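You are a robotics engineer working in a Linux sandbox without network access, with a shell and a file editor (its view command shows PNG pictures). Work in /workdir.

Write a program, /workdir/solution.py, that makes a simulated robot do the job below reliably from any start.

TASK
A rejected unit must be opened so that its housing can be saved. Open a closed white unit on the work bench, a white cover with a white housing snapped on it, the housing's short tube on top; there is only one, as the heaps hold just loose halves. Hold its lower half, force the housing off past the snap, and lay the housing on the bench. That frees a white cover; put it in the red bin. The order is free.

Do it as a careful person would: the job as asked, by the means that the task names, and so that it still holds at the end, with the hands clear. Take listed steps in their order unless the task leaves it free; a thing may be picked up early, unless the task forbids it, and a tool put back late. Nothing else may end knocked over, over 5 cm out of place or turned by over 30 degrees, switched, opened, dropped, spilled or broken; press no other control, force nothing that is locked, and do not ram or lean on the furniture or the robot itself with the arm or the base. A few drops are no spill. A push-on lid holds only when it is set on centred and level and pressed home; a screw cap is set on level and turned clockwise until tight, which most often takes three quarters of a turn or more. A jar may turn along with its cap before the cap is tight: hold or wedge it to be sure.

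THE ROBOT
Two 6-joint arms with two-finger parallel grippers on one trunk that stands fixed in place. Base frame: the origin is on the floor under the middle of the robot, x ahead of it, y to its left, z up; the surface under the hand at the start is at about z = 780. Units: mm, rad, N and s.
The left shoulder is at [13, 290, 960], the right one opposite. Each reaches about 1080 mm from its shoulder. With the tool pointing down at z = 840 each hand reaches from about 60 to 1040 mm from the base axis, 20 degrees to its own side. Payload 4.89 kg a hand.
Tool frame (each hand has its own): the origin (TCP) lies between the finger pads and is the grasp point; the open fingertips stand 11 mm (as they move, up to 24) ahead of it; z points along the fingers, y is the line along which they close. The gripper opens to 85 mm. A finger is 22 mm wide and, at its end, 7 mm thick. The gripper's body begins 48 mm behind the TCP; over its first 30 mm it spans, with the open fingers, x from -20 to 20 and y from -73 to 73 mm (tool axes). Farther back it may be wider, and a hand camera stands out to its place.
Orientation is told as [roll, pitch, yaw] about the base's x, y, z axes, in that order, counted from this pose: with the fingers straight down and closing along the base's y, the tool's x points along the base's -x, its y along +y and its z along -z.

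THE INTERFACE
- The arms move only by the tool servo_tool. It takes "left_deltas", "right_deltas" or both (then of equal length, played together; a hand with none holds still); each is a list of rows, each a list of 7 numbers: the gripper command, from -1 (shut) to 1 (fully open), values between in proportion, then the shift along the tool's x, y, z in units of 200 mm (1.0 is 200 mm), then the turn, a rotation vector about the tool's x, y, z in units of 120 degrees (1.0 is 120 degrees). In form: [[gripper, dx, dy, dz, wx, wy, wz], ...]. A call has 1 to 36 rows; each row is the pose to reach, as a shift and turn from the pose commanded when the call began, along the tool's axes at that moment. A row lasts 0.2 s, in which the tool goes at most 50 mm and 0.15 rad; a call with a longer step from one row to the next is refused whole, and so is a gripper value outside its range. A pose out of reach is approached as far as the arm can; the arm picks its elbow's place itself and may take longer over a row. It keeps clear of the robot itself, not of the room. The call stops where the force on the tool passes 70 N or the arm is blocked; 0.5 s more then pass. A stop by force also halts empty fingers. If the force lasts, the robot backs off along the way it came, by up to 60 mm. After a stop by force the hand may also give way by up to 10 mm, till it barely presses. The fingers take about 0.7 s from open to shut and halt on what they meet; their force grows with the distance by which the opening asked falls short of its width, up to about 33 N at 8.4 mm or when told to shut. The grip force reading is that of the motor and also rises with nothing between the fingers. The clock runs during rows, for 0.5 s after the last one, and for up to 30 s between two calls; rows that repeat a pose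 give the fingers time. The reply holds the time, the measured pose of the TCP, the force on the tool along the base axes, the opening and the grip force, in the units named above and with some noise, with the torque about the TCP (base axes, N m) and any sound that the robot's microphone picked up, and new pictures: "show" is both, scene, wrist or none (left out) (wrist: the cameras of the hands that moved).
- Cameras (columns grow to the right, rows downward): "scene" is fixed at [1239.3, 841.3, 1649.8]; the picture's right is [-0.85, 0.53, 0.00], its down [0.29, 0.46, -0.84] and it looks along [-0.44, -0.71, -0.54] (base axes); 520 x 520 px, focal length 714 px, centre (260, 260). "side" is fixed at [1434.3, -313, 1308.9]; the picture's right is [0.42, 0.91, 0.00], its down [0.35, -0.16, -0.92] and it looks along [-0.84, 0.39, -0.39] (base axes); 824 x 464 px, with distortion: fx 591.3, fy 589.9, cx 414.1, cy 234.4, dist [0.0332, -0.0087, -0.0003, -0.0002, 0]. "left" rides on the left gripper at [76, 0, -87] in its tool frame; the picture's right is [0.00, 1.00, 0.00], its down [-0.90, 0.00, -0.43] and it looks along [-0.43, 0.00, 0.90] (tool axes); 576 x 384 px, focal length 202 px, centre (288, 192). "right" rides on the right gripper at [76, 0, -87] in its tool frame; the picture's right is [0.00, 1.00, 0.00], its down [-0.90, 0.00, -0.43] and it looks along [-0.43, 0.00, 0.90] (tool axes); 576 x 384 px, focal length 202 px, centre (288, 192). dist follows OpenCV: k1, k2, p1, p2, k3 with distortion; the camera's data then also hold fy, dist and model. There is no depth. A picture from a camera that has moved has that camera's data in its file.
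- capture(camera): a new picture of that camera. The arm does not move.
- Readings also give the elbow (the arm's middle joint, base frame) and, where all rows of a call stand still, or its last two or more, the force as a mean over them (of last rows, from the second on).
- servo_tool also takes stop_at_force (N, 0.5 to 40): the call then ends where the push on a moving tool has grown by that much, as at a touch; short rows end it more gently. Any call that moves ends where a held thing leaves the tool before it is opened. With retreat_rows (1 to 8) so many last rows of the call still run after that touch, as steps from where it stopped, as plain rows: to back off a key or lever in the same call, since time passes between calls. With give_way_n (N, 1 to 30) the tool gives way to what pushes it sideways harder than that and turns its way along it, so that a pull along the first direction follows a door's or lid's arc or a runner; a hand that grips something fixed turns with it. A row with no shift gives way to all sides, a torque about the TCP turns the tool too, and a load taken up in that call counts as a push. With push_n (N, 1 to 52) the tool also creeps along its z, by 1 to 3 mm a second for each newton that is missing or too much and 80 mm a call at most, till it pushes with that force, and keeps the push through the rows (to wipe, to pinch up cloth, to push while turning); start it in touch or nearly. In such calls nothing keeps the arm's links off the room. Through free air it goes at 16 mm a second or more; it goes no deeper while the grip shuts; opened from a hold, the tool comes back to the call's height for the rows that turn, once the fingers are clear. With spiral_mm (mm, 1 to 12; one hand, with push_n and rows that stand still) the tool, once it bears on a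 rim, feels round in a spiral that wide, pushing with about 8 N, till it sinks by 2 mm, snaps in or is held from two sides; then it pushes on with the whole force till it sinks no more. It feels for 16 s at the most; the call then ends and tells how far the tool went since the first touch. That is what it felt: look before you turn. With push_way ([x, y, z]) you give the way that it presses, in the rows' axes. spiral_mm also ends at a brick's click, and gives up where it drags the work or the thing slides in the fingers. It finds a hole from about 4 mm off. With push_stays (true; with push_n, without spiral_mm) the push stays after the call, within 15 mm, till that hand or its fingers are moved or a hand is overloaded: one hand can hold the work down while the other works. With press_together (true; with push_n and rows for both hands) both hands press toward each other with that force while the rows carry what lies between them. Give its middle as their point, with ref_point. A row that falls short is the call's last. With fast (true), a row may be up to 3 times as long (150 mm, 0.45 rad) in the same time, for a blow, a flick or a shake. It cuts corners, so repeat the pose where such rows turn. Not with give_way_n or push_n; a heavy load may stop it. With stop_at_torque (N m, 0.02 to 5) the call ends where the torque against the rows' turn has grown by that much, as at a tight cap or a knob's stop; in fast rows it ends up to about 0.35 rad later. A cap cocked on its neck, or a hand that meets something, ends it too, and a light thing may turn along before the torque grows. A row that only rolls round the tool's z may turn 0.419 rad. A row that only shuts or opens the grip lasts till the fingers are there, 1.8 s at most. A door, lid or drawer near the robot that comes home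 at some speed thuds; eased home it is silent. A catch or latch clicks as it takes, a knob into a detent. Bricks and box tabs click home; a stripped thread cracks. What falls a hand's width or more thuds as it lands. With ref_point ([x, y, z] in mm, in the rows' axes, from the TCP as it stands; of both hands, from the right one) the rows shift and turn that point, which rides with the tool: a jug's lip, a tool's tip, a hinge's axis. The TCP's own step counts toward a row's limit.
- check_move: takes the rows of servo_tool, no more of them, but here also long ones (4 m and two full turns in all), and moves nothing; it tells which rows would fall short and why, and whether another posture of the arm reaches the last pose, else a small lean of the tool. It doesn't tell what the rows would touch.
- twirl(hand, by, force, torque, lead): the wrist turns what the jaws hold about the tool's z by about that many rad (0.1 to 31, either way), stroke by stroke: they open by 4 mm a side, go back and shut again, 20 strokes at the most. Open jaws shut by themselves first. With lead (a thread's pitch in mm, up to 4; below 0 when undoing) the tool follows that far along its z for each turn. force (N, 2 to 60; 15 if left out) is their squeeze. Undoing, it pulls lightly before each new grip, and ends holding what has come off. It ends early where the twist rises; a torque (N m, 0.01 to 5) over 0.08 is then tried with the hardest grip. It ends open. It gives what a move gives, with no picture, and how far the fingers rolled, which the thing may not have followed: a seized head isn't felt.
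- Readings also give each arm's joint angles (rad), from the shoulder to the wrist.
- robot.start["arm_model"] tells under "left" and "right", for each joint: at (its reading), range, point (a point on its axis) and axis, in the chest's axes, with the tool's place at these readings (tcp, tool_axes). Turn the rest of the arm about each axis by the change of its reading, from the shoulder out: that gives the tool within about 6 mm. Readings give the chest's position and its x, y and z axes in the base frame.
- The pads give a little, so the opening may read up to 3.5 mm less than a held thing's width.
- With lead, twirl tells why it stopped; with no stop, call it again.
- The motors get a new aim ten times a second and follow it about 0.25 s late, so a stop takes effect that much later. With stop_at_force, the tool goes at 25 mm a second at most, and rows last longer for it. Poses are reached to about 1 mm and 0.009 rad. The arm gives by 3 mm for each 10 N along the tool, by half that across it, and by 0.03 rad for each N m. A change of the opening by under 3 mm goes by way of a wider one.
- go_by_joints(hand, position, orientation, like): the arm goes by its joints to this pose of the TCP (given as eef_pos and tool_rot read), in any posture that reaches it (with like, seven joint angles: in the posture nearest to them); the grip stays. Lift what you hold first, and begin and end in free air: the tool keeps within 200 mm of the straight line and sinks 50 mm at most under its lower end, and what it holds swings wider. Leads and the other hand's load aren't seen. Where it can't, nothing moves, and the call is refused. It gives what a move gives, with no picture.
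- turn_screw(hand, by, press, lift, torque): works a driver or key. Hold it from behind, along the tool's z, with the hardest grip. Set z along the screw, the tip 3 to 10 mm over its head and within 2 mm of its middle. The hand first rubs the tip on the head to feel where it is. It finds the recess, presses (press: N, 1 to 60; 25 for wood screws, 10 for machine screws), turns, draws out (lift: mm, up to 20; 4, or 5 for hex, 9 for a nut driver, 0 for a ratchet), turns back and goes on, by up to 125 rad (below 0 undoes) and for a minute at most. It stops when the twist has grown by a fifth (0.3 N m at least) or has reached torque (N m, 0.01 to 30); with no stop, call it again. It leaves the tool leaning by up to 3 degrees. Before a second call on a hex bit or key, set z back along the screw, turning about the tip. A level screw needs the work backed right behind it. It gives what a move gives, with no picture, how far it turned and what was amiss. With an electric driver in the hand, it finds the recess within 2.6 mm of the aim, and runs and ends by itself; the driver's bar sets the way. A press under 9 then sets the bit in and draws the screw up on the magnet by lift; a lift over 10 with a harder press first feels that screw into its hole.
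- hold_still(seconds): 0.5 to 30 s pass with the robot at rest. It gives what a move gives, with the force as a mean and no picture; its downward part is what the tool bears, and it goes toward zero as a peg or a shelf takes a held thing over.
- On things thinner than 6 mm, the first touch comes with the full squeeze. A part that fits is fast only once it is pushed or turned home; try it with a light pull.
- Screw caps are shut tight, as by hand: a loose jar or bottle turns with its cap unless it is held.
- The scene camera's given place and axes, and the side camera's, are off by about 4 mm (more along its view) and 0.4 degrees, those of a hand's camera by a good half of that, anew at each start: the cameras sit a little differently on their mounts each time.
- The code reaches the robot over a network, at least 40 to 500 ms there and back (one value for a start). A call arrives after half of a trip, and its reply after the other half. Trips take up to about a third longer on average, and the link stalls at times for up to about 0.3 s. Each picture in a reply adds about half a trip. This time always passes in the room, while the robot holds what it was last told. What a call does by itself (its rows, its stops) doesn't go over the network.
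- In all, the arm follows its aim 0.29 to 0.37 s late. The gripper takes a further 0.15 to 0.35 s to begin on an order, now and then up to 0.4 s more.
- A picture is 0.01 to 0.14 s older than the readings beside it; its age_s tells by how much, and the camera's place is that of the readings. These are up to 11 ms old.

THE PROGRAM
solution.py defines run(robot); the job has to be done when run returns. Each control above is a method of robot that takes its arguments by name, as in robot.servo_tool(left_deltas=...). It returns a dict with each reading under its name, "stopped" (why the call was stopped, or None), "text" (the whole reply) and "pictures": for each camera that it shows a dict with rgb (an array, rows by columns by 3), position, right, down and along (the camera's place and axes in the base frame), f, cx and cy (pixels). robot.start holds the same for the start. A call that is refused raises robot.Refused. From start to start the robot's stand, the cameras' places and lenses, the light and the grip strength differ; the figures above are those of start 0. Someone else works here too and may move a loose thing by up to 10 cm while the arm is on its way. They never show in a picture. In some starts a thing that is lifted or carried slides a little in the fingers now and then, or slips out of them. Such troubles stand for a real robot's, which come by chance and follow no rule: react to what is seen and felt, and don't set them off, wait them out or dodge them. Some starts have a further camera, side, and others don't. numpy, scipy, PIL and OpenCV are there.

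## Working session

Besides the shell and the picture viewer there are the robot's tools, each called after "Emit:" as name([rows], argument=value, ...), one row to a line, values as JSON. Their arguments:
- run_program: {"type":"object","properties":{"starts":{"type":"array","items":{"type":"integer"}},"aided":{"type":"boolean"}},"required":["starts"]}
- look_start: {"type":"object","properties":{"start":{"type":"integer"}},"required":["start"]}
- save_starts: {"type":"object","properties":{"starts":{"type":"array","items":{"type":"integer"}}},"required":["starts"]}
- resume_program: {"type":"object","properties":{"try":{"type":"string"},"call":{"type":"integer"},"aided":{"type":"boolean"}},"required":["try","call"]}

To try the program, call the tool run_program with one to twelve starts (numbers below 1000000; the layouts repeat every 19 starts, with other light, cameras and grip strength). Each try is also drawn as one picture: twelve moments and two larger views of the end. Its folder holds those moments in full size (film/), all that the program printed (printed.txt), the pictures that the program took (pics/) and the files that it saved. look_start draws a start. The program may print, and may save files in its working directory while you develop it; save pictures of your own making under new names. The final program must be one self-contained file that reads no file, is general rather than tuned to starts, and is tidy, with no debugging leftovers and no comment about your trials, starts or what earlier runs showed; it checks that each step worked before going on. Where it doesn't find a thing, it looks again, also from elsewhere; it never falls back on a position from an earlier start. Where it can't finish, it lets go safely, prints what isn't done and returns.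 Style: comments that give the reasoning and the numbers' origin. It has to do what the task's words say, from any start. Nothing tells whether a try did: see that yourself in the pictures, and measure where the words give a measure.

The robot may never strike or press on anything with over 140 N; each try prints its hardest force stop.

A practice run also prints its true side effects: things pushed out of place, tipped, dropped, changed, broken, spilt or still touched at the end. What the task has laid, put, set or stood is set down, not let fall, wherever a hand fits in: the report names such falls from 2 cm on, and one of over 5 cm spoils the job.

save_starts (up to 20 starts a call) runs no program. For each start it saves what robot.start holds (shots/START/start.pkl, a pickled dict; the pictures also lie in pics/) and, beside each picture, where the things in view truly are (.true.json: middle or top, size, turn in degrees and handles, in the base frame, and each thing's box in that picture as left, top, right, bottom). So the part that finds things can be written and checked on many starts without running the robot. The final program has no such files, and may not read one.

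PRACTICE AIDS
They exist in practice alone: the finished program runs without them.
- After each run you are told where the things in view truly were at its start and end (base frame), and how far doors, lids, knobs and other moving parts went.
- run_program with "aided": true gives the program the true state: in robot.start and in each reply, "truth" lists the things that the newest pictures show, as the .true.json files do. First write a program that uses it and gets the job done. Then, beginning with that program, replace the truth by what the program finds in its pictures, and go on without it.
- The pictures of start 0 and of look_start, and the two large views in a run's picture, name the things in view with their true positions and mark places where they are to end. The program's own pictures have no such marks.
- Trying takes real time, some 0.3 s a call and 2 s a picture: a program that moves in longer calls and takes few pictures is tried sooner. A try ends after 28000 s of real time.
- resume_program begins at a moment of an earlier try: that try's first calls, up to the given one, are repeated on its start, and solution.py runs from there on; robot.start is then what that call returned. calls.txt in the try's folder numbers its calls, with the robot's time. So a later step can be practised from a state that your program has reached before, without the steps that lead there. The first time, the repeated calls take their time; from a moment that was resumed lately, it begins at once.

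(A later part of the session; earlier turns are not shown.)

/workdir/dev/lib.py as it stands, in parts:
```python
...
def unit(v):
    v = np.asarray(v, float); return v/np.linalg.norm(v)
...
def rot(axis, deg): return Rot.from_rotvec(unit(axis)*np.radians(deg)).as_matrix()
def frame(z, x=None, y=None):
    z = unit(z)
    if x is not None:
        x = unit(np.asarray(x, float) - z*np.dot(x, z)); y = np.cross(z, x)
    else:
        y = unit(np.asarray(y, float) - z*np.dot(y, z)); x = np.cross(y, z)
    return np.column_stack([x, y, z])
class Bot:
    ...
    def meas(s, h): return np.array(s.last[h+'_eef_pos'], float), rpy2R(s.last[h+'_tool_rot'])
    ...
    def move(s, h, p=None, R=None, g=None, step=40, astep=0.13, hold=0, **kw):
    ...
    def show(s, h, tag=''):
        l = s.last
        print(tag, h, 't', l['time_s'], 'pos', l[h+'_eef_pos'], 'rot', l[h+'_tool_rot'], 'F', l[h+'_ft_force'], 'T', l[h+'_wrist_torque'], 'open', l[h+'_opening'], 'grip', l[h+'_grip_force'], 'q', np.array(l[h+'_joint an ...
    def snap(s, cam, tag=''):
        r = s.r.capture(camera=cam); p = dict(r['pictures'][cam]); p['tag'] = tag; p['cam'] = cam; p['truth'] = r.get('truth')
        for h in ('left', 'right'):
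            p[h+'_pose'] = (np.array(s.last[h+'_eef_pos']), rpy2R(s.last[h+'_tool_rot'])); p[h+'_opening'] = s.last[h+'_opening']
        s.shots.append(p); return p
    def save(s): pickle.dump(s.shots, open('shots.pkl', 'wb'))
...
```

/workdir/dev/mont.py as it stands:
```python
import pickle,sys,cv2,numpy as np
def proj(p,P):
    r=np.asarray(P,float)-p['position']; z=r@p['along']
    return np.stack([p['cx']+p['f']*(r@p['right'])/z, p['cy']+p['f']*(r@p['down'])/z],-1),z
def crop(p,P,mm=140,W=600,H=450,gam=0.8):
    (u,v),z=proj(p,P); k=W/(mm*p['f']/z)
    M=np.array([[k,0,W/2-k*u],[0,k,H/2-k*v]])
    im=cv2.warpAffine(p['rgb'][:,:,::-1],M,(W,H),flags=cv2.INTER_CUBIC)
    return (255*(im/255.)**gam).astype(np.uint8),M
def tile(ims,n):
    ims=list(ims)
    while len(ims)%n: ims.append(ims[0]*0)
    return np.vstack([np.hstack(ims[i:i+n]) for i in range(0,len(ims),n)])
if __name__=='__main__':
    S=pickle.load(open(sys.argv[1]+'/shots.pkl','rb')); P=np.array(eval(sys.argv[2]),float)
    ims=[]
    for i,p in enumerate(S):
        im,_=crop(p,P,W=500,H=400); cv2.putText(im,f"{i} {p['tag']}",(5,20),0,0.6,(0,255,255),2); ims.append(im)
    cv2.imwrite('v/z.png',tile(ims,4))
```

View /workdir/v/z.png

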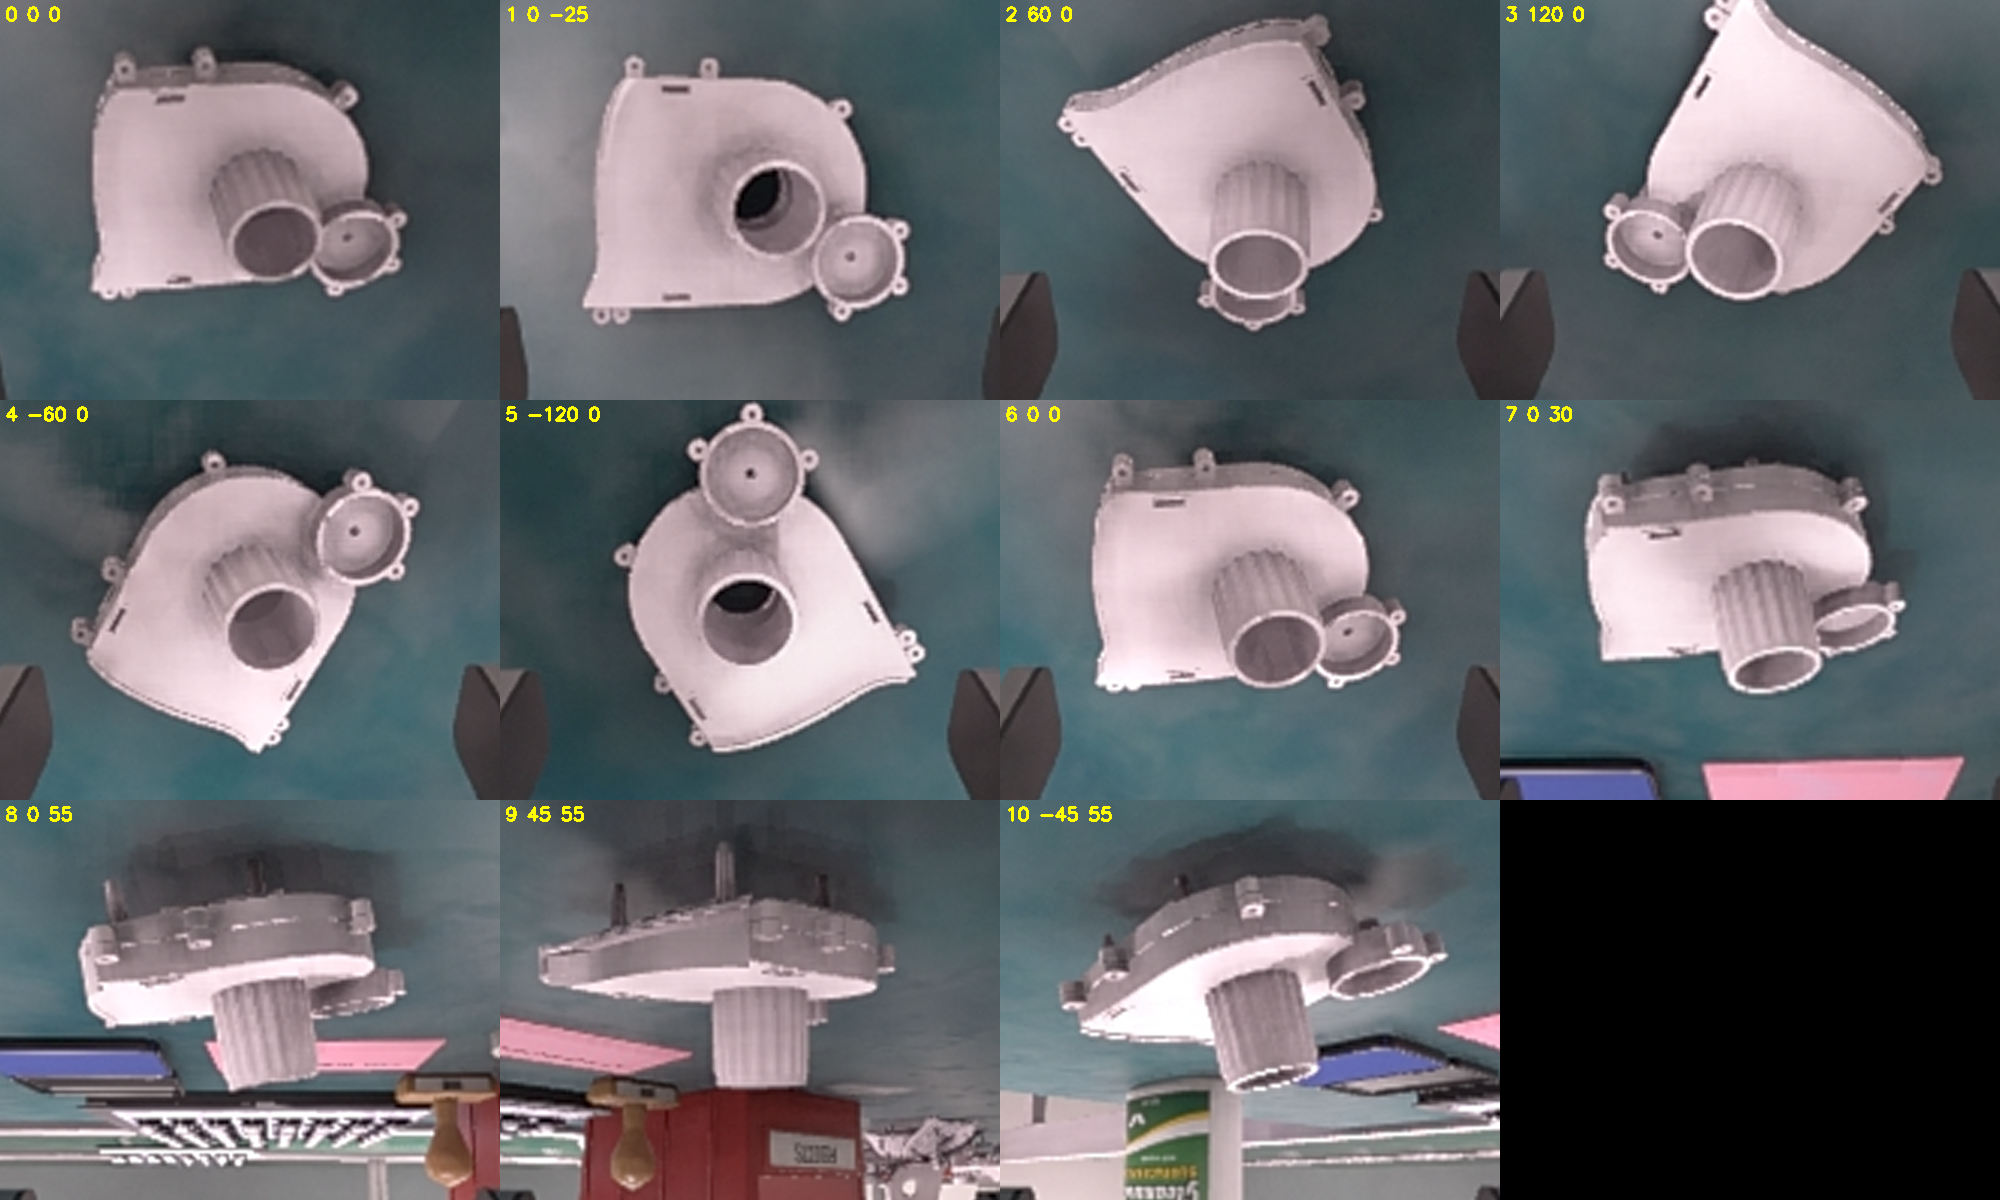

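```bash
cd /workdir; cat > dev/tri.py <<'EOF'
import sys; sys.path.insert(0,'dev')
from mont import *
np.set_printoptions(precision=2,suppress=True)
def ray(p,uv): 
    d=p['along']+p['right']*(uv[0]-p['cx'])/p['f']+p['down']*(uv[1]-p['cy'])/p['f']; return d/np.linalg.norm(d)
def tri(obs):
    A=np.zeros((3,3));b=np.zeros(3)
    for o,d in obs:
        M=np.eye(3)-np.outer(d,d);A+=M;b+=M@o
    X=np.linalg.solve(A,b)
    return X,np.array([np.linalg.norm(np.cross(X-o,d)) for o,d in obs])
if __name__=='__main__':
    S=pickle.load(open('runs/002_start0/shots.pkl','rb'));P=np.array([645,-147,808.])
    F={'tube':{0:(274,242),1:(778,207),2:(1258,262),3:(1734,257),4:(272,628),5:(748,618),6:(1278,648),7:(1774,669)},
    'cuphole':{0:(347,238),1:(851,257),3:(1657,235),4:(354,531),5:(750,473),6:(1347,632)},
    'cuptop':{0:(356,247),1:(860,260),3:(1647,243),4:(363,536),5:(752,471),6:(1358,641),7:(1855,622)},
    'slotN':{0:(170,99),1:(676,89),2:(1316,92),3:(1868,195),4:(117,618),5:(697,710),6:(1168,502),7:(1665,533)},
    'slotF':{0:(179,280),1:(677,297),2:(1130,181),3:(1702,86),4:(294,690),5:(871,612),6:(1181,674),7:(1686,651)},
    'bossA':{0:(124,68),1:(634,66),4:(78,631),5:(697,738),6:(1122,473),7:(1611,497)},
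    'bossB':{0:(204,63),1:(709,67),4:(112,570),5:(662,684),6:(1204,467),7:(1702,491)},
    'bossC':{0:(346,94),1:(842,108),4:(213,463),5:(624,555),6:(1347,497),7:(1856,502),2:(1375,214)},
    'bossD':{1:(601,316),2:(1067,124),5:(915,653),0:(110,293)},
    'bossE':{1:(621,316),2:(1079,137),5:(906,636),0:(129,292)},
    'pinA':{8:(110,882),9:(724,843)},'pinB':{8:(255,858),9:(822,875),10:(1181,876)},
    }
    for n,o in F.items():
        obs=[]
        for i,uv in o.items():
            _,M=crop(S[i],P,W=500,H=400); q=np.array([uv[0]%500,uv[1]%400]); q=(q-M[:,2])/M[0,0]
            obs.append((S[i]['position'],ray(S[i],q)))
        print(n,*tri(obs))
EOF
python3 dev/tri.py
```

```text
tube [ 646.87 -140.65  830.1 ] [0.4  0.68 0.71 0.81 0.66 0.93 0.69 0.16]
cuphole [ 661.58 -117.57  798.52] [0.13 0.47 0.48 0.3  0.28 0.36]
cuptop [ 662.68 -115.6   802.35] [0.19 0.48 0.54 1.25 1.11 1.16 0.91]
slotN [ 615.3  -167.28  812.69] [0.4  0.59 1.14 4.03 0.76 1.71 0.52 0.14]
slotF [ 672.25 -168.14  805.55] [0.23 0.53 0.53 0.52 0.78 0.71 0.53 0.76]
bossA [ 607.52 -179.08  810.01] [0.08 0.44 0.29 0.78 0.67 0.72]
bossB [ 607.45 -158.55  807.  ] [0.55 0.21 0.3  0.48 0.13 0.51]
bossC [ 617.9  -120.21  798.75] [0.68 0.29 0.25 0.64 0.15 0.29 0.66]
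bossD [ 678.14 -189.99  802.72] [0.39 0.37 0.15 0.06]
bossE [ 678.48 -184.62  800.87] [0.4  0.45 0.49 0.43]
pinA [ 618.85 -181.08  786.68] [0.06 0.06]
pinB [ 619.21 -146.2   780.41] [0.47 0.28 0.48]
```

```bash
cd /workdir; cat > dev/e2.py <<'EOF'
def run(robot):
    b = Bot(robot)
    T = np.array([646.9,-140.6,830.1]); n = unit([0.125,0.18,0.975])
    u = unit(np.array([1.,-0.0,0])-n*n[0]); v = np.cross(n,u)
    try:
        b.move('left', [500, 350, 1100])
        R = frame(-n, x=-v)
        b.move('right', T+n*60, R, g=0.1); b.show('right'); b.snap('right','pre')
        b.move('right', T+n*2, R, step=15, hold=1); b.show('right'); b.snap('right','at')
        b.move('right', g=-1, hold=3); b.show('right'); b.snap('right','shut')
        b.move('right', T+n*2+[0,0,40], step=15); b.show('right'); b.snap('right','lift'); print(b.shots[-1]['truth'])
        W = np.array([600,-60,950.])
        n = unit([0,-1,0.7]); u=np.array([1.,0,0]); v=np.cross(n,u)
        R = frame(-n, x=-v)
        b.move('right', W, R, hold=2); b.show('right'); b.snap('right','V'); print(b.shots[-1]['truth'])
        C = W-n*35
        for (az,el,d,sx) in [(0,75,70,1),(0,55,60,1),(0,35,60,1),(30,35,60,1),(-40,35,60,1),(-40,55,60,1),(30,60,60,1)]:
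            z = -rot([0,0,1],az)@np.array([0,np.cos(np.radians(el)),np.sin(np.radians(el))])
            R = frame(z, x=[0,0,-1.])
            b.move('left', C+v*10-z*d-n*20, R, hold=1); b.show('left'); b.snap('left', f'{az} {el}')
        b.snap('scene'); b.snap('side')
    finally:
        b.save()
EOF
cat dev/lib.py dev/e2.py > solution.py
```

```text
(no output)
```

Emit:
run_program(starts=[0], aided=true)

```text
start 0: the program ran to its end; ended at 32 s after 27 calls; force stops 0; side effects: belt housing is still touched; picture: runs/003_start0/film.png
truly, at the start (base frame, mm): plastic cover middle [641.0, -157.0, 789.0], turned -89.0 degrees; reject bin middle [950.0, 115.0, 842.0], turned -90.0 degrees; spray bottle trigger middle [820.0, -354.0, 1005.0], turned to -0.0 degrees (shut 0.0, open 20.0); plastic housing middle [645.0, -147.0, 814.0], turned -89.0 degrees
truly, at the end (base frame, mm): plastic cover middle [601.0, -29.0, 918.0], turned -88.0 degrees; reject bin middle [950.0, 115.0, 842.0], turned -90.0 degrees; plastic housing middle [601.0, -48.0, 938.0], turned -88.0 degrees; empty tape core middle [780.0, 0.0, 785.0], turned -90.0 degrees; lot card middle [835.0, -105.0, 781.0], turned -87.0 degrees; rubber stamp middle [900.0, -10.0, 819.0], turned -90.0 degrees; ink pad middle [829.0, -250.0, 784.0], turned -90.0 degrees; spray bottle trigger middle [820.0, -354.0, 1005.0], turned to -0.0 degrees (shut 0.0, open 20.0); ink pad lid middle [903.0, -250.0, 783.0], turned to -0.0 degrees (shut 180.0, open 0.0); spray bottle middle [820.0, -390.0, 915.0], turned -90.0 degrees
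truly, parts that move: spray bottle trigger turns from 0 (shut) to 20 (open) degrees: -0 at the start, -0 to -0 on the way, -0 at the end; ink pad lid turns from 180 (shut) to 0 (open) degrees: -0 at the start, -0 to -0 on the way, -0 at the end
.0]]}, {'name': 'plastic housing', 'centre': [601.0, -48.0, 938.0], 'size': [92.0, 76.0, 34.0], 'yaw': -88.0, 'tilt': 56, 'foot_top_z': [890.0, 986.0]}, {'name': 'empty tape core', 'centre': [780.0, 0.0, 785.0], 'size': [46.0, 46.0, 10.0], 'yaw': -90.0, 'tilt': 0, 'foot_top_z': [780.0, 790.0]}, {'name': 'lot card', 'centre': [835.0, -105.0, 781.0], 'size': [127.0, 76.0, 2.0], 'yaw': -87.0, 'tilt': 0, 'foot_top_z': [780.0, 782.0]}, {'name': 'rubber stamp', 'centre': [900.0, -10.0, 819.0], 'size': [62.0, 32.0, 78.0], 'yaw': -90.0, 'tilt': 0, 'foot_top_z': [780.0, 858.0], 'handles': [[900.0, -10.0, 841.0]]}, {'name': 'ink pad', 'centre': [829.0, -250.0, 784.0], 'size': [110.0, 72.0, 9.0], 'yaw': -90.0, 'tilt': 0, 'foot_top_z': [780.0, 789.0]}, {'name': 'spray bottle trigger', 'centre': [820.0, -354.0, 1005.0], 'handles': [[820.0, -347.0, 1000.0]], 'moves': 'turns', 'axis': [-1.0, 0.0, 0.0], 'pivot': [820.0, -358.0, 1028.0], 'now': -0.0, 'shut_open': [0.0, 20.0]}, {'name': 'ink pad lid', 'centre': [903.0, -250.0, 783.0], 'moves': 'turns', 'axis': [0.0, -1.0, 0.0], 'pivot': [866.0, -250.0, 789.0], 'now': -0.0, 'shut_open': [180.0, 0.0]}, {'name': 'spray bottle', 'centre': [820.0, -390.0, 915.0], 'size': [111.0, 58.0, 270.0], 'yaw': -90.0, 'tilt': 0, 'foot_top_z': [780.0, 1050.0]}]
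 left t 17.6 pos [601.9, 9.9, 993.8] rot [0.0, -0.26, -1.571] F [0.5, 0.5, 0.1] T [0.0, -0.04, 0.03] open 84.9 grip 0.1 q [ 0.36  0.39  0.    1.53  2.01  1.33 -1.2 ]
 left t 19.3 pos [600.0, 26.0, 976.6] rot [-0.002, -0.611, -1.569] F [-0.8, -0.5, -0.5] T [0.04, 0.01, -0.02] open 84.9 grip 0.1 q [ 0.21  0.35  0.    1.75  2.25  0.98 -1.31]
 left t 21.0 pos [600.4, 40.3, 960.6] rot [-0.003, -0.96, -1.567] F [-0.7, -0.4, 0.4] T [0.01, -0.01, -0.01] open 84.9 grip 0.0 q [ 0.09  0.4   0.    1.91  2.43  0.62 -1.42]
 left t 23.1 pos [575.8, 33.3, 960.3] rot [0.007, -0.962, -1.05] F [-0.3, 0.0, -0.1] T [0.01, -0.02, 0.0] open 84.9 grip 0.0 q [ 0.19  0.38  0.    2.17  3.3   0.9  -0.59]
 left t 26.2 pos [630.4, 28.6, 961.3] rot [-0.003, -0.962, -2.265] F [0.1, -0.3, -0.6] T [0.01, 0.04, 0.0] open 84.9 grip 0.1 q [ 0.15  0.7   0.    1.19  1.25  0.8  -2.39]
 left t 27.8 pos [622.4, 16.2, 975.9] rot [0.002, -0.609, -2.269] F [0.7, 0.5, 0.8] T [0.02, 0.01, 0.04] open 84.9 grip 0.0 q [ 0.24  0.58  0.    1.28  1.56  1.03 -2.11]
 left t 30.9 pos [586.1, 17.0, 978.4] rot [-0.002, -0.524, -1.043] F [-0.2, -0.4, 0.6] T [-0.01, -0.03, 0.01] open 84.9 grip 0.1 q [ 0.33  0.29  0.    1.88  2.57  1.23 -0.65]
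```

```bash
cd /workdir; grep '^ right' runs/003_start0/printed.txt; python3 -c "
import sys; sys.path.insert(0,'dev')
from mont import *
S=pickle.load(open('runs/003_start0/shots.pkl','rb'))
ims=[]
for i,p in enumerate(S):
    tp,R=p['right_pose']
    P=tp+R[:,2]*(30 if i>0 else 90)
    im,_=crop(p,P,mm=140 if p['cam'] in('left','right') else 400,W=500,H=400,gam=0.65); cv2.putText(im,f\"{i} {p['tag']}\",(5,20),0,0.6,(0,255,255),2); ims.append(im)
cv2.imwrite('v/z.png',tile(ims[1:3]+ims[4:],4))
"
```

```text
 right t 5.4 pos [655.5, -130.1, 889.1] rot [0.124, 0.183, 1.571] F [-0.5, -0.1, 0.1] T [0.0, 0.0, 0.02] open 47.1 grip 0.0 q [ 0.3   0.61  0.    1.4   1.83  1.71 -1.25]
 right t 7.3 pos [646.5, -140.3, 830.9] rot [0.124, 0.183, 1.569] F [-0.2, 1.2, 0.2] T [-0.01, 0.03, 0.0] open 47.1 grip 0.0 q [ 0.29  0.65  0.    1.5   1.98  1.71 -1.26]
 right t 9.4 pos [646.5, -140.2, 830.8] rot [0.124, 0.183, 1.569] F [-1.3, 0.7, -0.1] T [-0.03, 0.0, 0.0] open 25.7 grip 32.7 q [ 0.29  0.65  0.    1.5   1.98  1.71 -1.26]
 right t 10.9 pos [647.6, -139.4, 871.4] rot [0.124, 0.183, 1.569] F [0.3, -0.8, -0.8] T [-0.01, 0.03, 0.01] open 25.7 grip 32.7 q [ 0.29  0.6   0.    1.46  1.89  1.71 -1.26]
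 right t 13.9 pos [601.3, -60.7, 950.8] rot [-0.002, -0.958, 1.572] F [0.3, 0.1, -0.2] T [0.02, 0.01, 0.0] open 25.7 grip 32.6 q [ 0.05  0.4   0.    1.93  2.4   0.61 -1.48]
```

View /workdir/v/z.png

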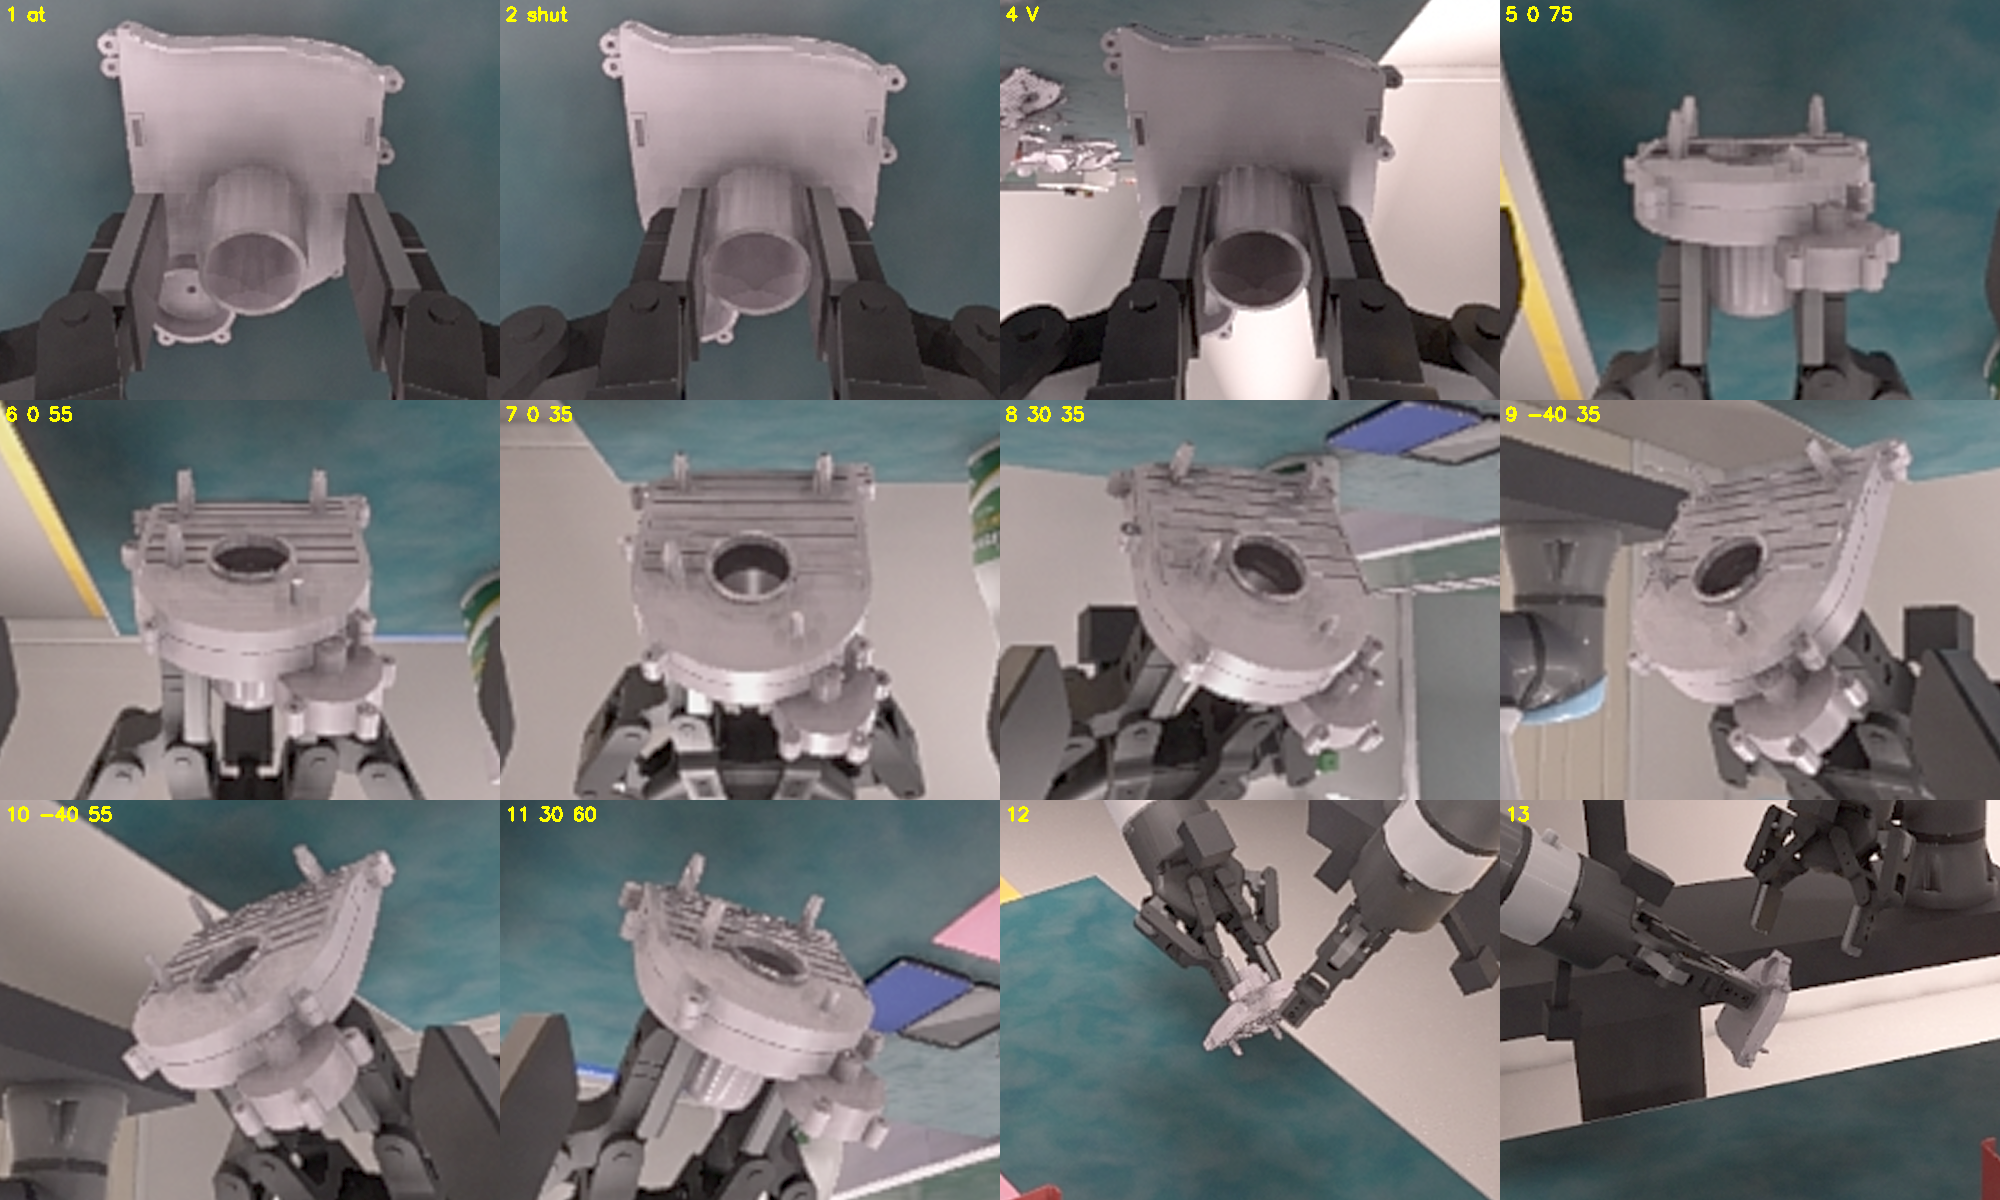

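```bash
cd /workdir; cat > dev/ba.py <<'EOF'
import sys; sys.path.insert(0,'dev')
from tri import *
from scipy.optimize import least_squares
from scipy.spatial.transform import Rotation as Rot
S2=pickle.load(open('runs/002_start0/shots.pkl','rb'));S3=pickle.load(open('runs/003_start0/shots.pkl','rb'))
F2={'tube':{0:(274,242),1:(778,207),2:(1258,262),3:(1734,257),4:(272,628),5:(748,618),6:(1278,648),7:(1774,669)},
    'cuphole':{0:(347,238),1:(851,257),3:(1657,235),4:(354,531),5:(750,473),6:(1347,632)},
    'cuptop':{0:(356,247),1:(860,260),3:(1647,243),4:(363,536),5:(752,471),6:(1358,641),7:(1855,622)},
    'slotN':{0:(170,99),1:(676,89),2:(1316,92),4:(117,618),5:(697,710),6:(1168,502),7:(1665,533)},
    'slotF':{0:(179,280),1:(677,297),2:(1130,181),3:(1702,86),4:(294,690),5:(871,612),6:(1181,674),7:(1686,651)},
    'bossA':{0:(124,68),1:(634,66),4:(78,631),5:(697,738),6:(1122,473),7:(1611,497)},
    'bossB':{0:(204,63),1:(709,67),4:(112,570),5:(662,684),6:(1204,467),7:(1702,491)},
    'bossC':{0:(346,94),1:(842,108),4:(213,463),5:(624,555),6:(1347,497),7:(1856,502),2:(1375,214)},
    'bossD':{1:(601,316),2:(1067,124),5:(915,653),0:(110,293)},
    'bossE':{1:(621,316),2:(1079,137),5:(906,636),0:(129,292)},
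    'cupb1':{0:(398,218),1:(901,229),4:(361,482),5:(697,450),3:(1615,212),6:(1397,617)},
    'cupb2':{0:(393,264),1:(899,286),4:(410,507),5:(751,413),6:(1392,658)},
    'cupb3':{0:(335,289),1:(842,311),4:(396,571),5:(809,459),6:(1336,681),3:(1661,286)},
    'pinA':{8:(110,882),9:(724,843)},'pinB':{8:(255,858),9:(822,875),10:(1181,876)},'pinF':{9:(619,884)}}
F3={'tube':{2:(757,271),4:(1258,270)},'slotN':{2:(870,131),4:(1371,128)},'slotF':{2:(639,130),4:(1136,130)},
    'bossA':{2:(896,78),4:(1392,76)},'bossB':{2:(889,154),4:(1386,151)},'bossD':{2:(609,43),4:(1111,43)},'bossE':{2:(613,66),4:(1112,65)},
    'pinA':{5:(1689,96),6:(184,470),7:(681,453),8:(1188,443),9:(1608,467),10:(193,896),11:(698,853)},
    'pinF':{5:(1817,96),6:(318,471),7:(825,453),9:(1809,440),10:(297,846),11:(819,896)},
    'pinB':{5:(1678,111),6:(174,527),7:(668,542),8:(1215,541),11:(717,900),10:(147,954)},
    'pinS':{5:(1796,147),6:(298,579),7:(798,614),8:(1330,617),9:(1728,612),10:(232,992),11:(835,993)},
    'hole':{6:(251,557),7:(751,566),8:(1268,564),9:(1730,567),10:(228,962),11:(770,958)},
    'bossCb':{7:(652,657),8:(1193,655),11:(694,998),9:(1637,657)},
    'bossGb':{7:(861,644),8:(1373,646),9:(1805,643),10:(303,996),6:(366,621)},
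    'bossDb':{9:(1895,453),10:(378,858),7:(866,470)},
}
def mount(p,m):
    Rc=np.column_stack([p['right'],p['down'],p['along']]); q=dict(p)
    q['position']=p['position']+Rc@m[:3]; Rn=Rc@Rot.from_rotvec(m[3:]).as_matrix(); q['right'],q['down'],q['along']=Rn.T; return q
obs=[]
for n,o in F2.items():
    for i,uv in o.items():
        _,M=crop(S2[i],[645,-147,808.],W=500,H=400); obs.append((n,S2[i],0,(np.array([uv[0]%500,uv[1]%400])-M[:,2])/M[0,0]))
for n,o in F3.items():
    for i,uv in o.items():
        p=S3[i];tp,R=p['right_pose'];_,M=crop(p,tp+R[:,2]*30,W=500,H=400); obs.append((n,p,1 if i==2 else 2,(np.array([uv[0]%500,uv[1]%400])-M[:,2])/M[0,0]))
names=sorted({o[0] for o in obs})
n=np.array([0.125,0.18,0.975]);n/=np.linalg.norm(n);u=np.array([1,0,0])-n*n[0];u/=np.linalg.norm(u)
Rb=np.column_stack([u,np.cross(n,u),n]);Tb=np.array([646.9,-140.6,830.1])
tp,R=S3[4]['right_pose'];Rh=R@np.array([[0,-1,0],[-1,0,0],[0,0,-1.]]);Th=tp+R[:,2]*1
def poses(x):
    return [(R@Rot.from_rotvec(x[12+6*k+3:18+6*k]).as_matrix(),T+x[12+6*k:15+6*k]) for k,(R,T) in enumerate([(Rb,Tb),(Rb,Tb),(Rh,Th)])]
def res(x):
    P=dict(zip(names,x[30:].reshape(-1,3)));ps=poses(x);r=[]
    for nm,p,k,uv in obs:
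        q=mount(p,x[:6] if p['cam']=='right' else x[6:12]); r+=list(proj(q,ps[k][0]@P[nm]+ps[k][1])[0]-uv)
    r+=list(x[:12]*np.tile([.3,.3,.3,100,100,100],2))
    r+=list(P['tube']*10)+[10*(P['slotN'][2]-P['slotF'][2]),10*(P['bossA'][0]-P['bossB'][0]),5*(P['bossA'][2]-P['bossC'][2]),5*(P['bossD'][2]-P['bossC'][2]),3*P['hole'][0],3*P['hole'][1]]
    return np.array(r)
x=np.zeros(30+3*len(names));x[32::3]=-30
s=least_squares(res,x,loss='soft_l1',f_scale=0.7);x=s.x
np.set_printoptions(precision=3)
print(np.std(res(x)),x[:6],x[6:12]);
for R_,T_ in poses(x): print(T_,'\n',R_)
np.set_printoptions(precision=1)
for nm,P in zip(names,x[30:].reshape(-1,3)): print(nm,P,(poses(x)[0][0]@P+poses(x)[0][1]))
V=[(mount(p,x[:6]),*poses(x)[0]) for p in S2]+[(mount(p,x[:6] if p['cam']=='right' else x[6:12]),*poses(x)[2]) for p in S3[4:12]]
pickle.dump(V,open('dev/views.pkl','wb'))
EOF
python3 dev/ba.py
```

```text
2.8533808366275837 [-1.009 -0.425 -0.236 -0.     0.003  0.002] [-0.625  1.382 -0.034  0.001 -0.002  0.001]
[ 646.753 -140.799  829.766] 
 [[ 0.99  -0.011  0.137]
 [-0.012  0.986  0.165]
 [-0.137 -0.165  0.977]]
[ 645.608 -141.006  830.947] 
 [[ 0.991 -0.012  0.133]
 [-0.009  0.987  0.16 ]
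 [-0.133 -0.16   0.978]]
[600.188 -60.714 949.353] 
 [[ 1.    -0.017 -0.006]
 [ 0.004  0.546 -0.838]
 [ 0.018  0.837  0.546]]
bossA [-35.9 -34.4 -31.6] [ 607.2 -179.6  809.5]
bossB [-35.9 -13.5 -31.1] [ 607.  -158.8  806.5]
bossC [-24.6  25.8 -31.6] [ 617.7 -120.3  798. ]
bossCb [-23.9  25.7 -37.5] [ 617.6 -121.4  792.2]
bossD [ 35.6 -44.8 -31.6] [ 678.1 -190.6  801.4]
bossDb [ 35.6 -43.3 -36.8] [ 677.4 -190.   796. ]
bossE [ 35.8 -39.  -31.8] [ 678.2 -185.   800.3]
bossGb [ 27.9  21.9 -38.2] [ 668.9 -125.8  785. ]
cupb1 [ 10.2  40.8 -20.2] [ 653.6 -104.1  801.9]
cupb2 [ 26.6  41.5 -19.9] [ 669.9 -103.5  799.8]
cupb3 [ 33.1  23.9 -19. ] [ 676.7 -120.7  802.7]
cuphole [ 18.8  28.  -25.4] [ 661.6 -117.6  797.7]
cuptop [ 19.4  29.2 -21.2] [ 662.7 -115.7  801.6]
hole [  0.   -0.  -41.8] [ 641.  -147.7  788.9]
pinA [-21.1 -32.6 -53. ] [ 618.9 -181.5  786.3]
pinB [-20.5   2.8 -53.4] [ 619.1 -146.6  780. ]
pinF [ 20.4 -32.3 -53.7] [ 660.  -181.8  779.9]
pinS [ 11.5  19.3 -46.8] [ 651.5 -129.6  779.3]
slotF [ 29.2 -23.6 -25.3] [ 672.5 -168.6  805. ]
slotN [-29.5 -23.3 -25.3] [ 614.4 -167.6  813. ]
tube [-0.  0.  0.] [ 646.8 -140.8  829.8]
```

```bash
cd /workdir; cat > dev/rect.py <<'EOF'
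import sys; sys.path.insert(0,'dev')
from mont import *
V=pickle.load(open('dev/views.pkl','rb'))
def rect(i,o,a,b,ra,rb,k=8):
    p,R,T=V[i]
    A,B=np.meshgrid(np.arange(ra[0],ra[1],1/k),np.arange(rb[1],rb[0],-1/k))
    P=(np.array(o)+A[...,None]*np.array(a)+B[...,None]*np.array(b))@R.T+T
    uv=proj(p,P)[0].astype(np.float32)
    im=cv2.remap(p['rgb'][:,:,::-1],uv[...,0],uv[...,1],cv2.INTER_CUBIC)
    im=(255*(im/255.)**0.8).astype(np.uint8); g=im.copy()
    for x in range(-100,100,10):
        if ra[0]<=x<ra[1]: cv2.line(g,(int((x-ra[0])*k),0),(int((x-ra[0])*k),2000),(0,255,255),1); cv2.putText(im,str(x),(int((x-ra[0])*k)+2,12),0,0.45,(0,255,255),1)
        if rb[0]<x<=rb[1]: cv2.line(g,(0,int((rb[1]-x)*k)),(2000,int((rb[1]-x)*k)),(0,255,255),1); cv2.putText(im,str(x),(2,int((rb[1]-x)*k)-2),0,0.45,(0,255,255),1)
    return cv2.addWeighted(im,0.7,g,0.3,0)
if __name__=='__main__':
    a=rect(1,[0,0,-25.3],[1,0,0],[0,1,0],(-50,50),(-60,50))
    b=rect(14,[0,0,-40.5],[1,0,0],[0,1,0],(-50,50),(-60,50))
    c=rect(12,[0,28,0],[1,0,0],[0,0,1],(-50,50),(-60,0))
    d=rect(8,[-32,0,0],[0,1,0],[0,0,1],(-55,45),(-60,0))
    cv2.imwrite('v/z.png',np.vstack([np.hstack([a,b]),np.hstack([c,d])]))
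EOF
python3 dev/rect.py
```

```text
(no output)
```

View /workdir/v/z.png

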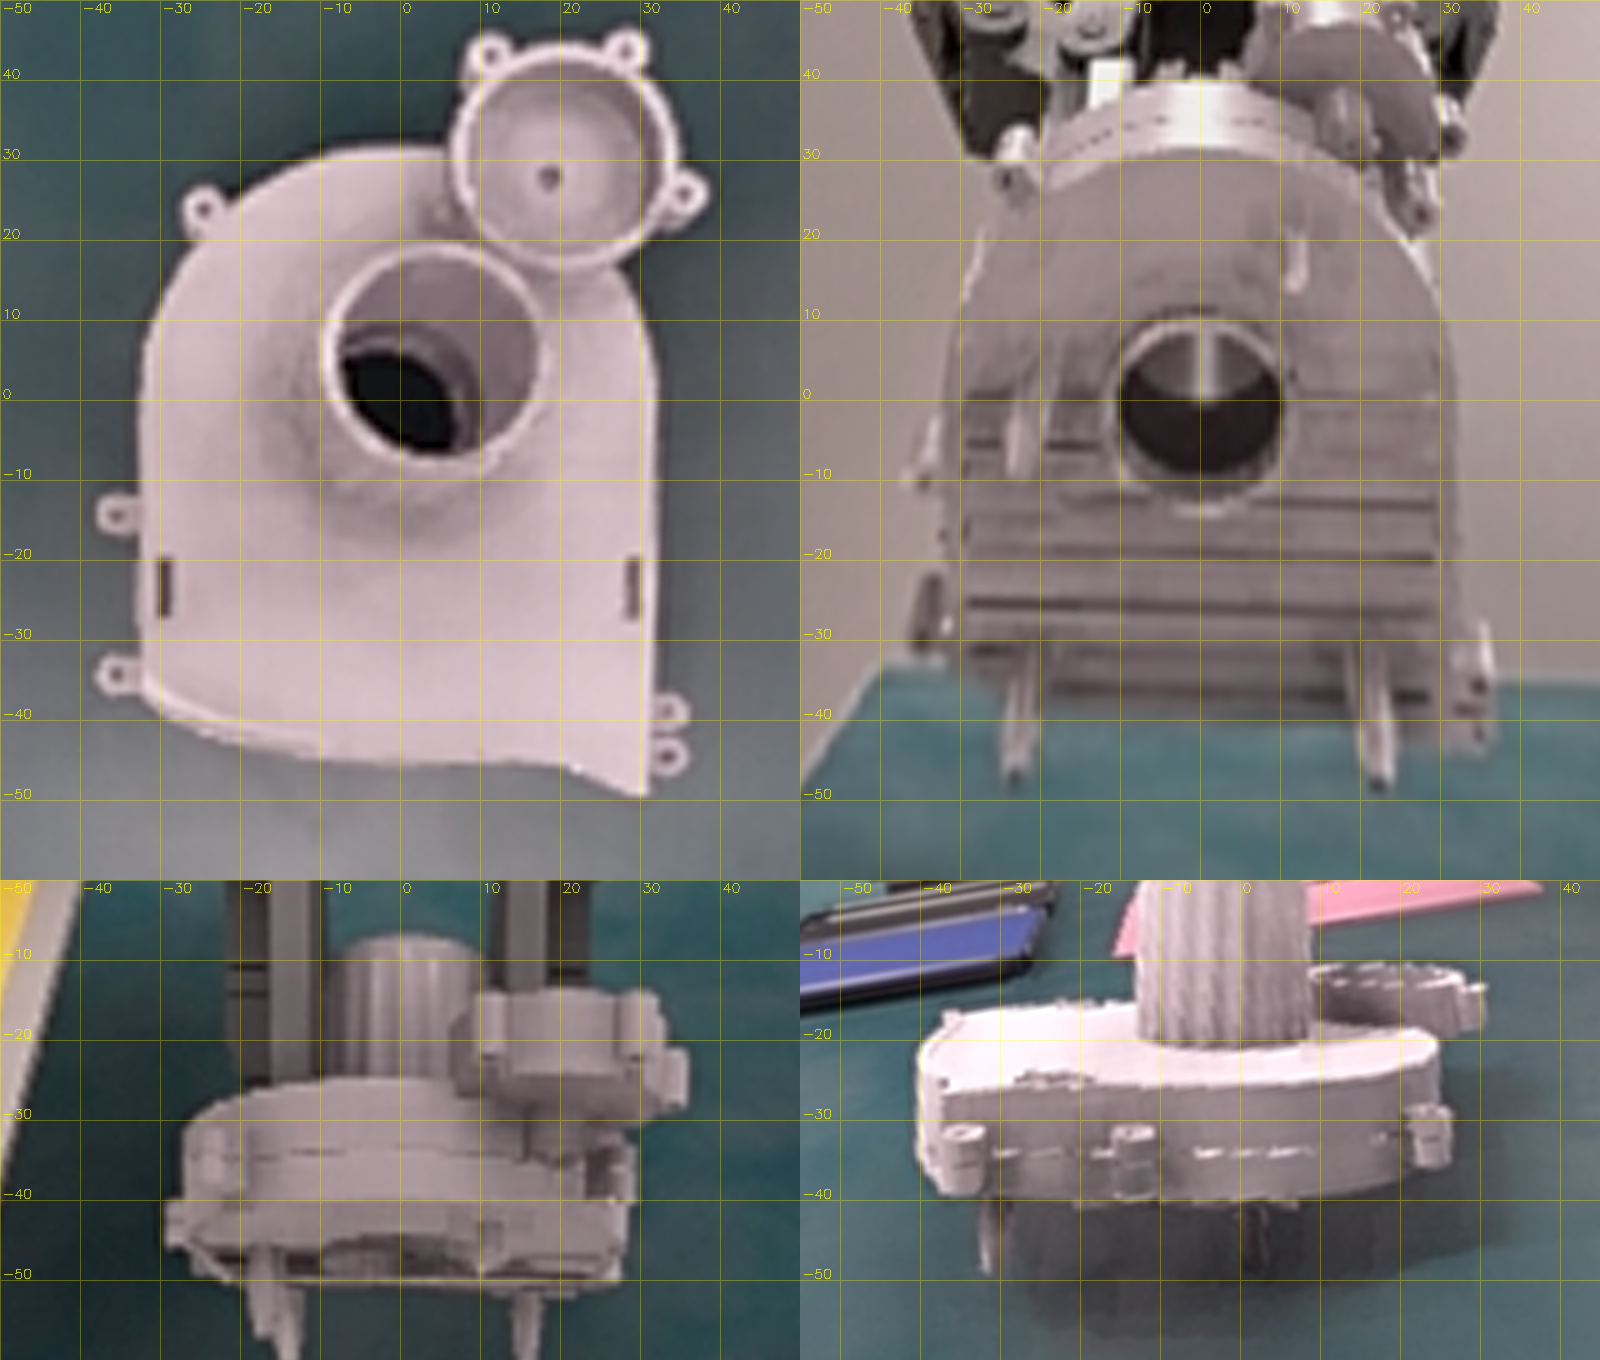

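```bash
cd /workdir; cat > dev/e3.py <<'EOF'
def run(robot):
    b = Bot(robot)
    T = np.array([646.75,-140.8,829.8]); n = unit([0.137,0.165,0.977])
    u = unit([0.99,-0.012,-0.137]); u=unit(u-n*(u@n)); v = np.cross(n,u)
    def tr(tag):
        p=b.snap('side',tag); print(tag,[(t['name'],t['centre'],t['yaw'],t['tilt']) for t in p['truth'] if t['name'] in('plastic cover','plastic housing') and t['centre'][1]<200])
    try:
        b.move('left', [500, 250, 1050])
        R = frame(-n, x=-v)
        b.move('right', T+n*60, R, g=0.1)
        b.move('right', T+n*2, R, step=15, hold=1)
        b.move('right', g=-1, hold=3); b.show('right')
        tp,tR=b.meas('right'); Tin=tR.T@(T-tp); Rin=tR.T@np.column_stack([u,v,n])
        b.move('right', T+n*2+[0,0,40], step=15)
        W = np.array([600,-40,880.])
        n = unit([0,-1,1]); u=np.array([1.,0,0]); v=np.cross(n,u)
        b.move('right', W, frame(-n, x=-v), hold=2); b.show('right'); b.snap('right','V')
        tp,tR=b.meas('right'); T=tp+tR@Tin; u,v,n=(tR@Rin).T
        RL=frame(-v,x=-n); G=T+v*8.6-n*47
        b.move('left', G+v*70, RL, hold=1); b.show('left'); b.snap('left','pre')
        b.move('left', G, RL, step=15, hold=2); b.show('left')
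        lp,_=b.meas('left'); print('err',np.array([u,v,n])@(lp-G)); b.move('left', 2*G-lp, hold=2); print('err',np.array([u,v,n])@(b.meas('left')[0]-G)); b.snap('left','at')
        b.move('left', g=-1, hold=3); b.show('left'); b.show('right'); b.snap('left','shut'); tr('shut'); b.snap('scene')
        p0=b.p['right'].copy()
        for d in range(2,36,2):
            r=b.move('right', p0+n*d, hold=2)
            print(d, 'R',np.array([u,v,n])@(b.meas('right')[0]-p0), np.array([u,v,n])@r['right_ft_force'],'L',np.array([u,v,n])@(b.meas('left')[0]-G), np.array([u,v,n])@r['left_ft_force'], r['left_opening'], r['right_opening'], [l for l in r['text'].split('\n') if not l.startswith(('left','right','chest','time'))])
        b.snap('left','after'); b.snap('right','after'); tr('after'); b.snap('scene')
    finally:
        b.save()
EOF
cat dev/lib.py dev/e3.py > solution.py
cat > dev/vs.py <<'EOF'
import sys; sys.path.insert(0,'dev')
from mont import *
S=pickle.load(open(sys.argv[1]+'/shots.pkl','rb'))
idx=eval(sys.argv[2]) if len(sys.argv)>2 else range(len(S))
ims=[]
for i in idx:
    p=S[i]; tp,R=p[(p['cam'] if p['cam'] in('left','right') else 'left')+'_pose']
    im,_=crop(p,tp+R[:,2]*20,mm=170 if p['cam'] in('left','right') else 220,W=450,H=360,gam=0.65); cv2.putText(im,f"{i} {p['cam']} {p['tag']}",(5,20),0,0.6,(0,255,255),2); ims.append(im)
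cv2.imwrite('v/z.png',tile(ims,4))
EOF
```

```text
(no output)
```

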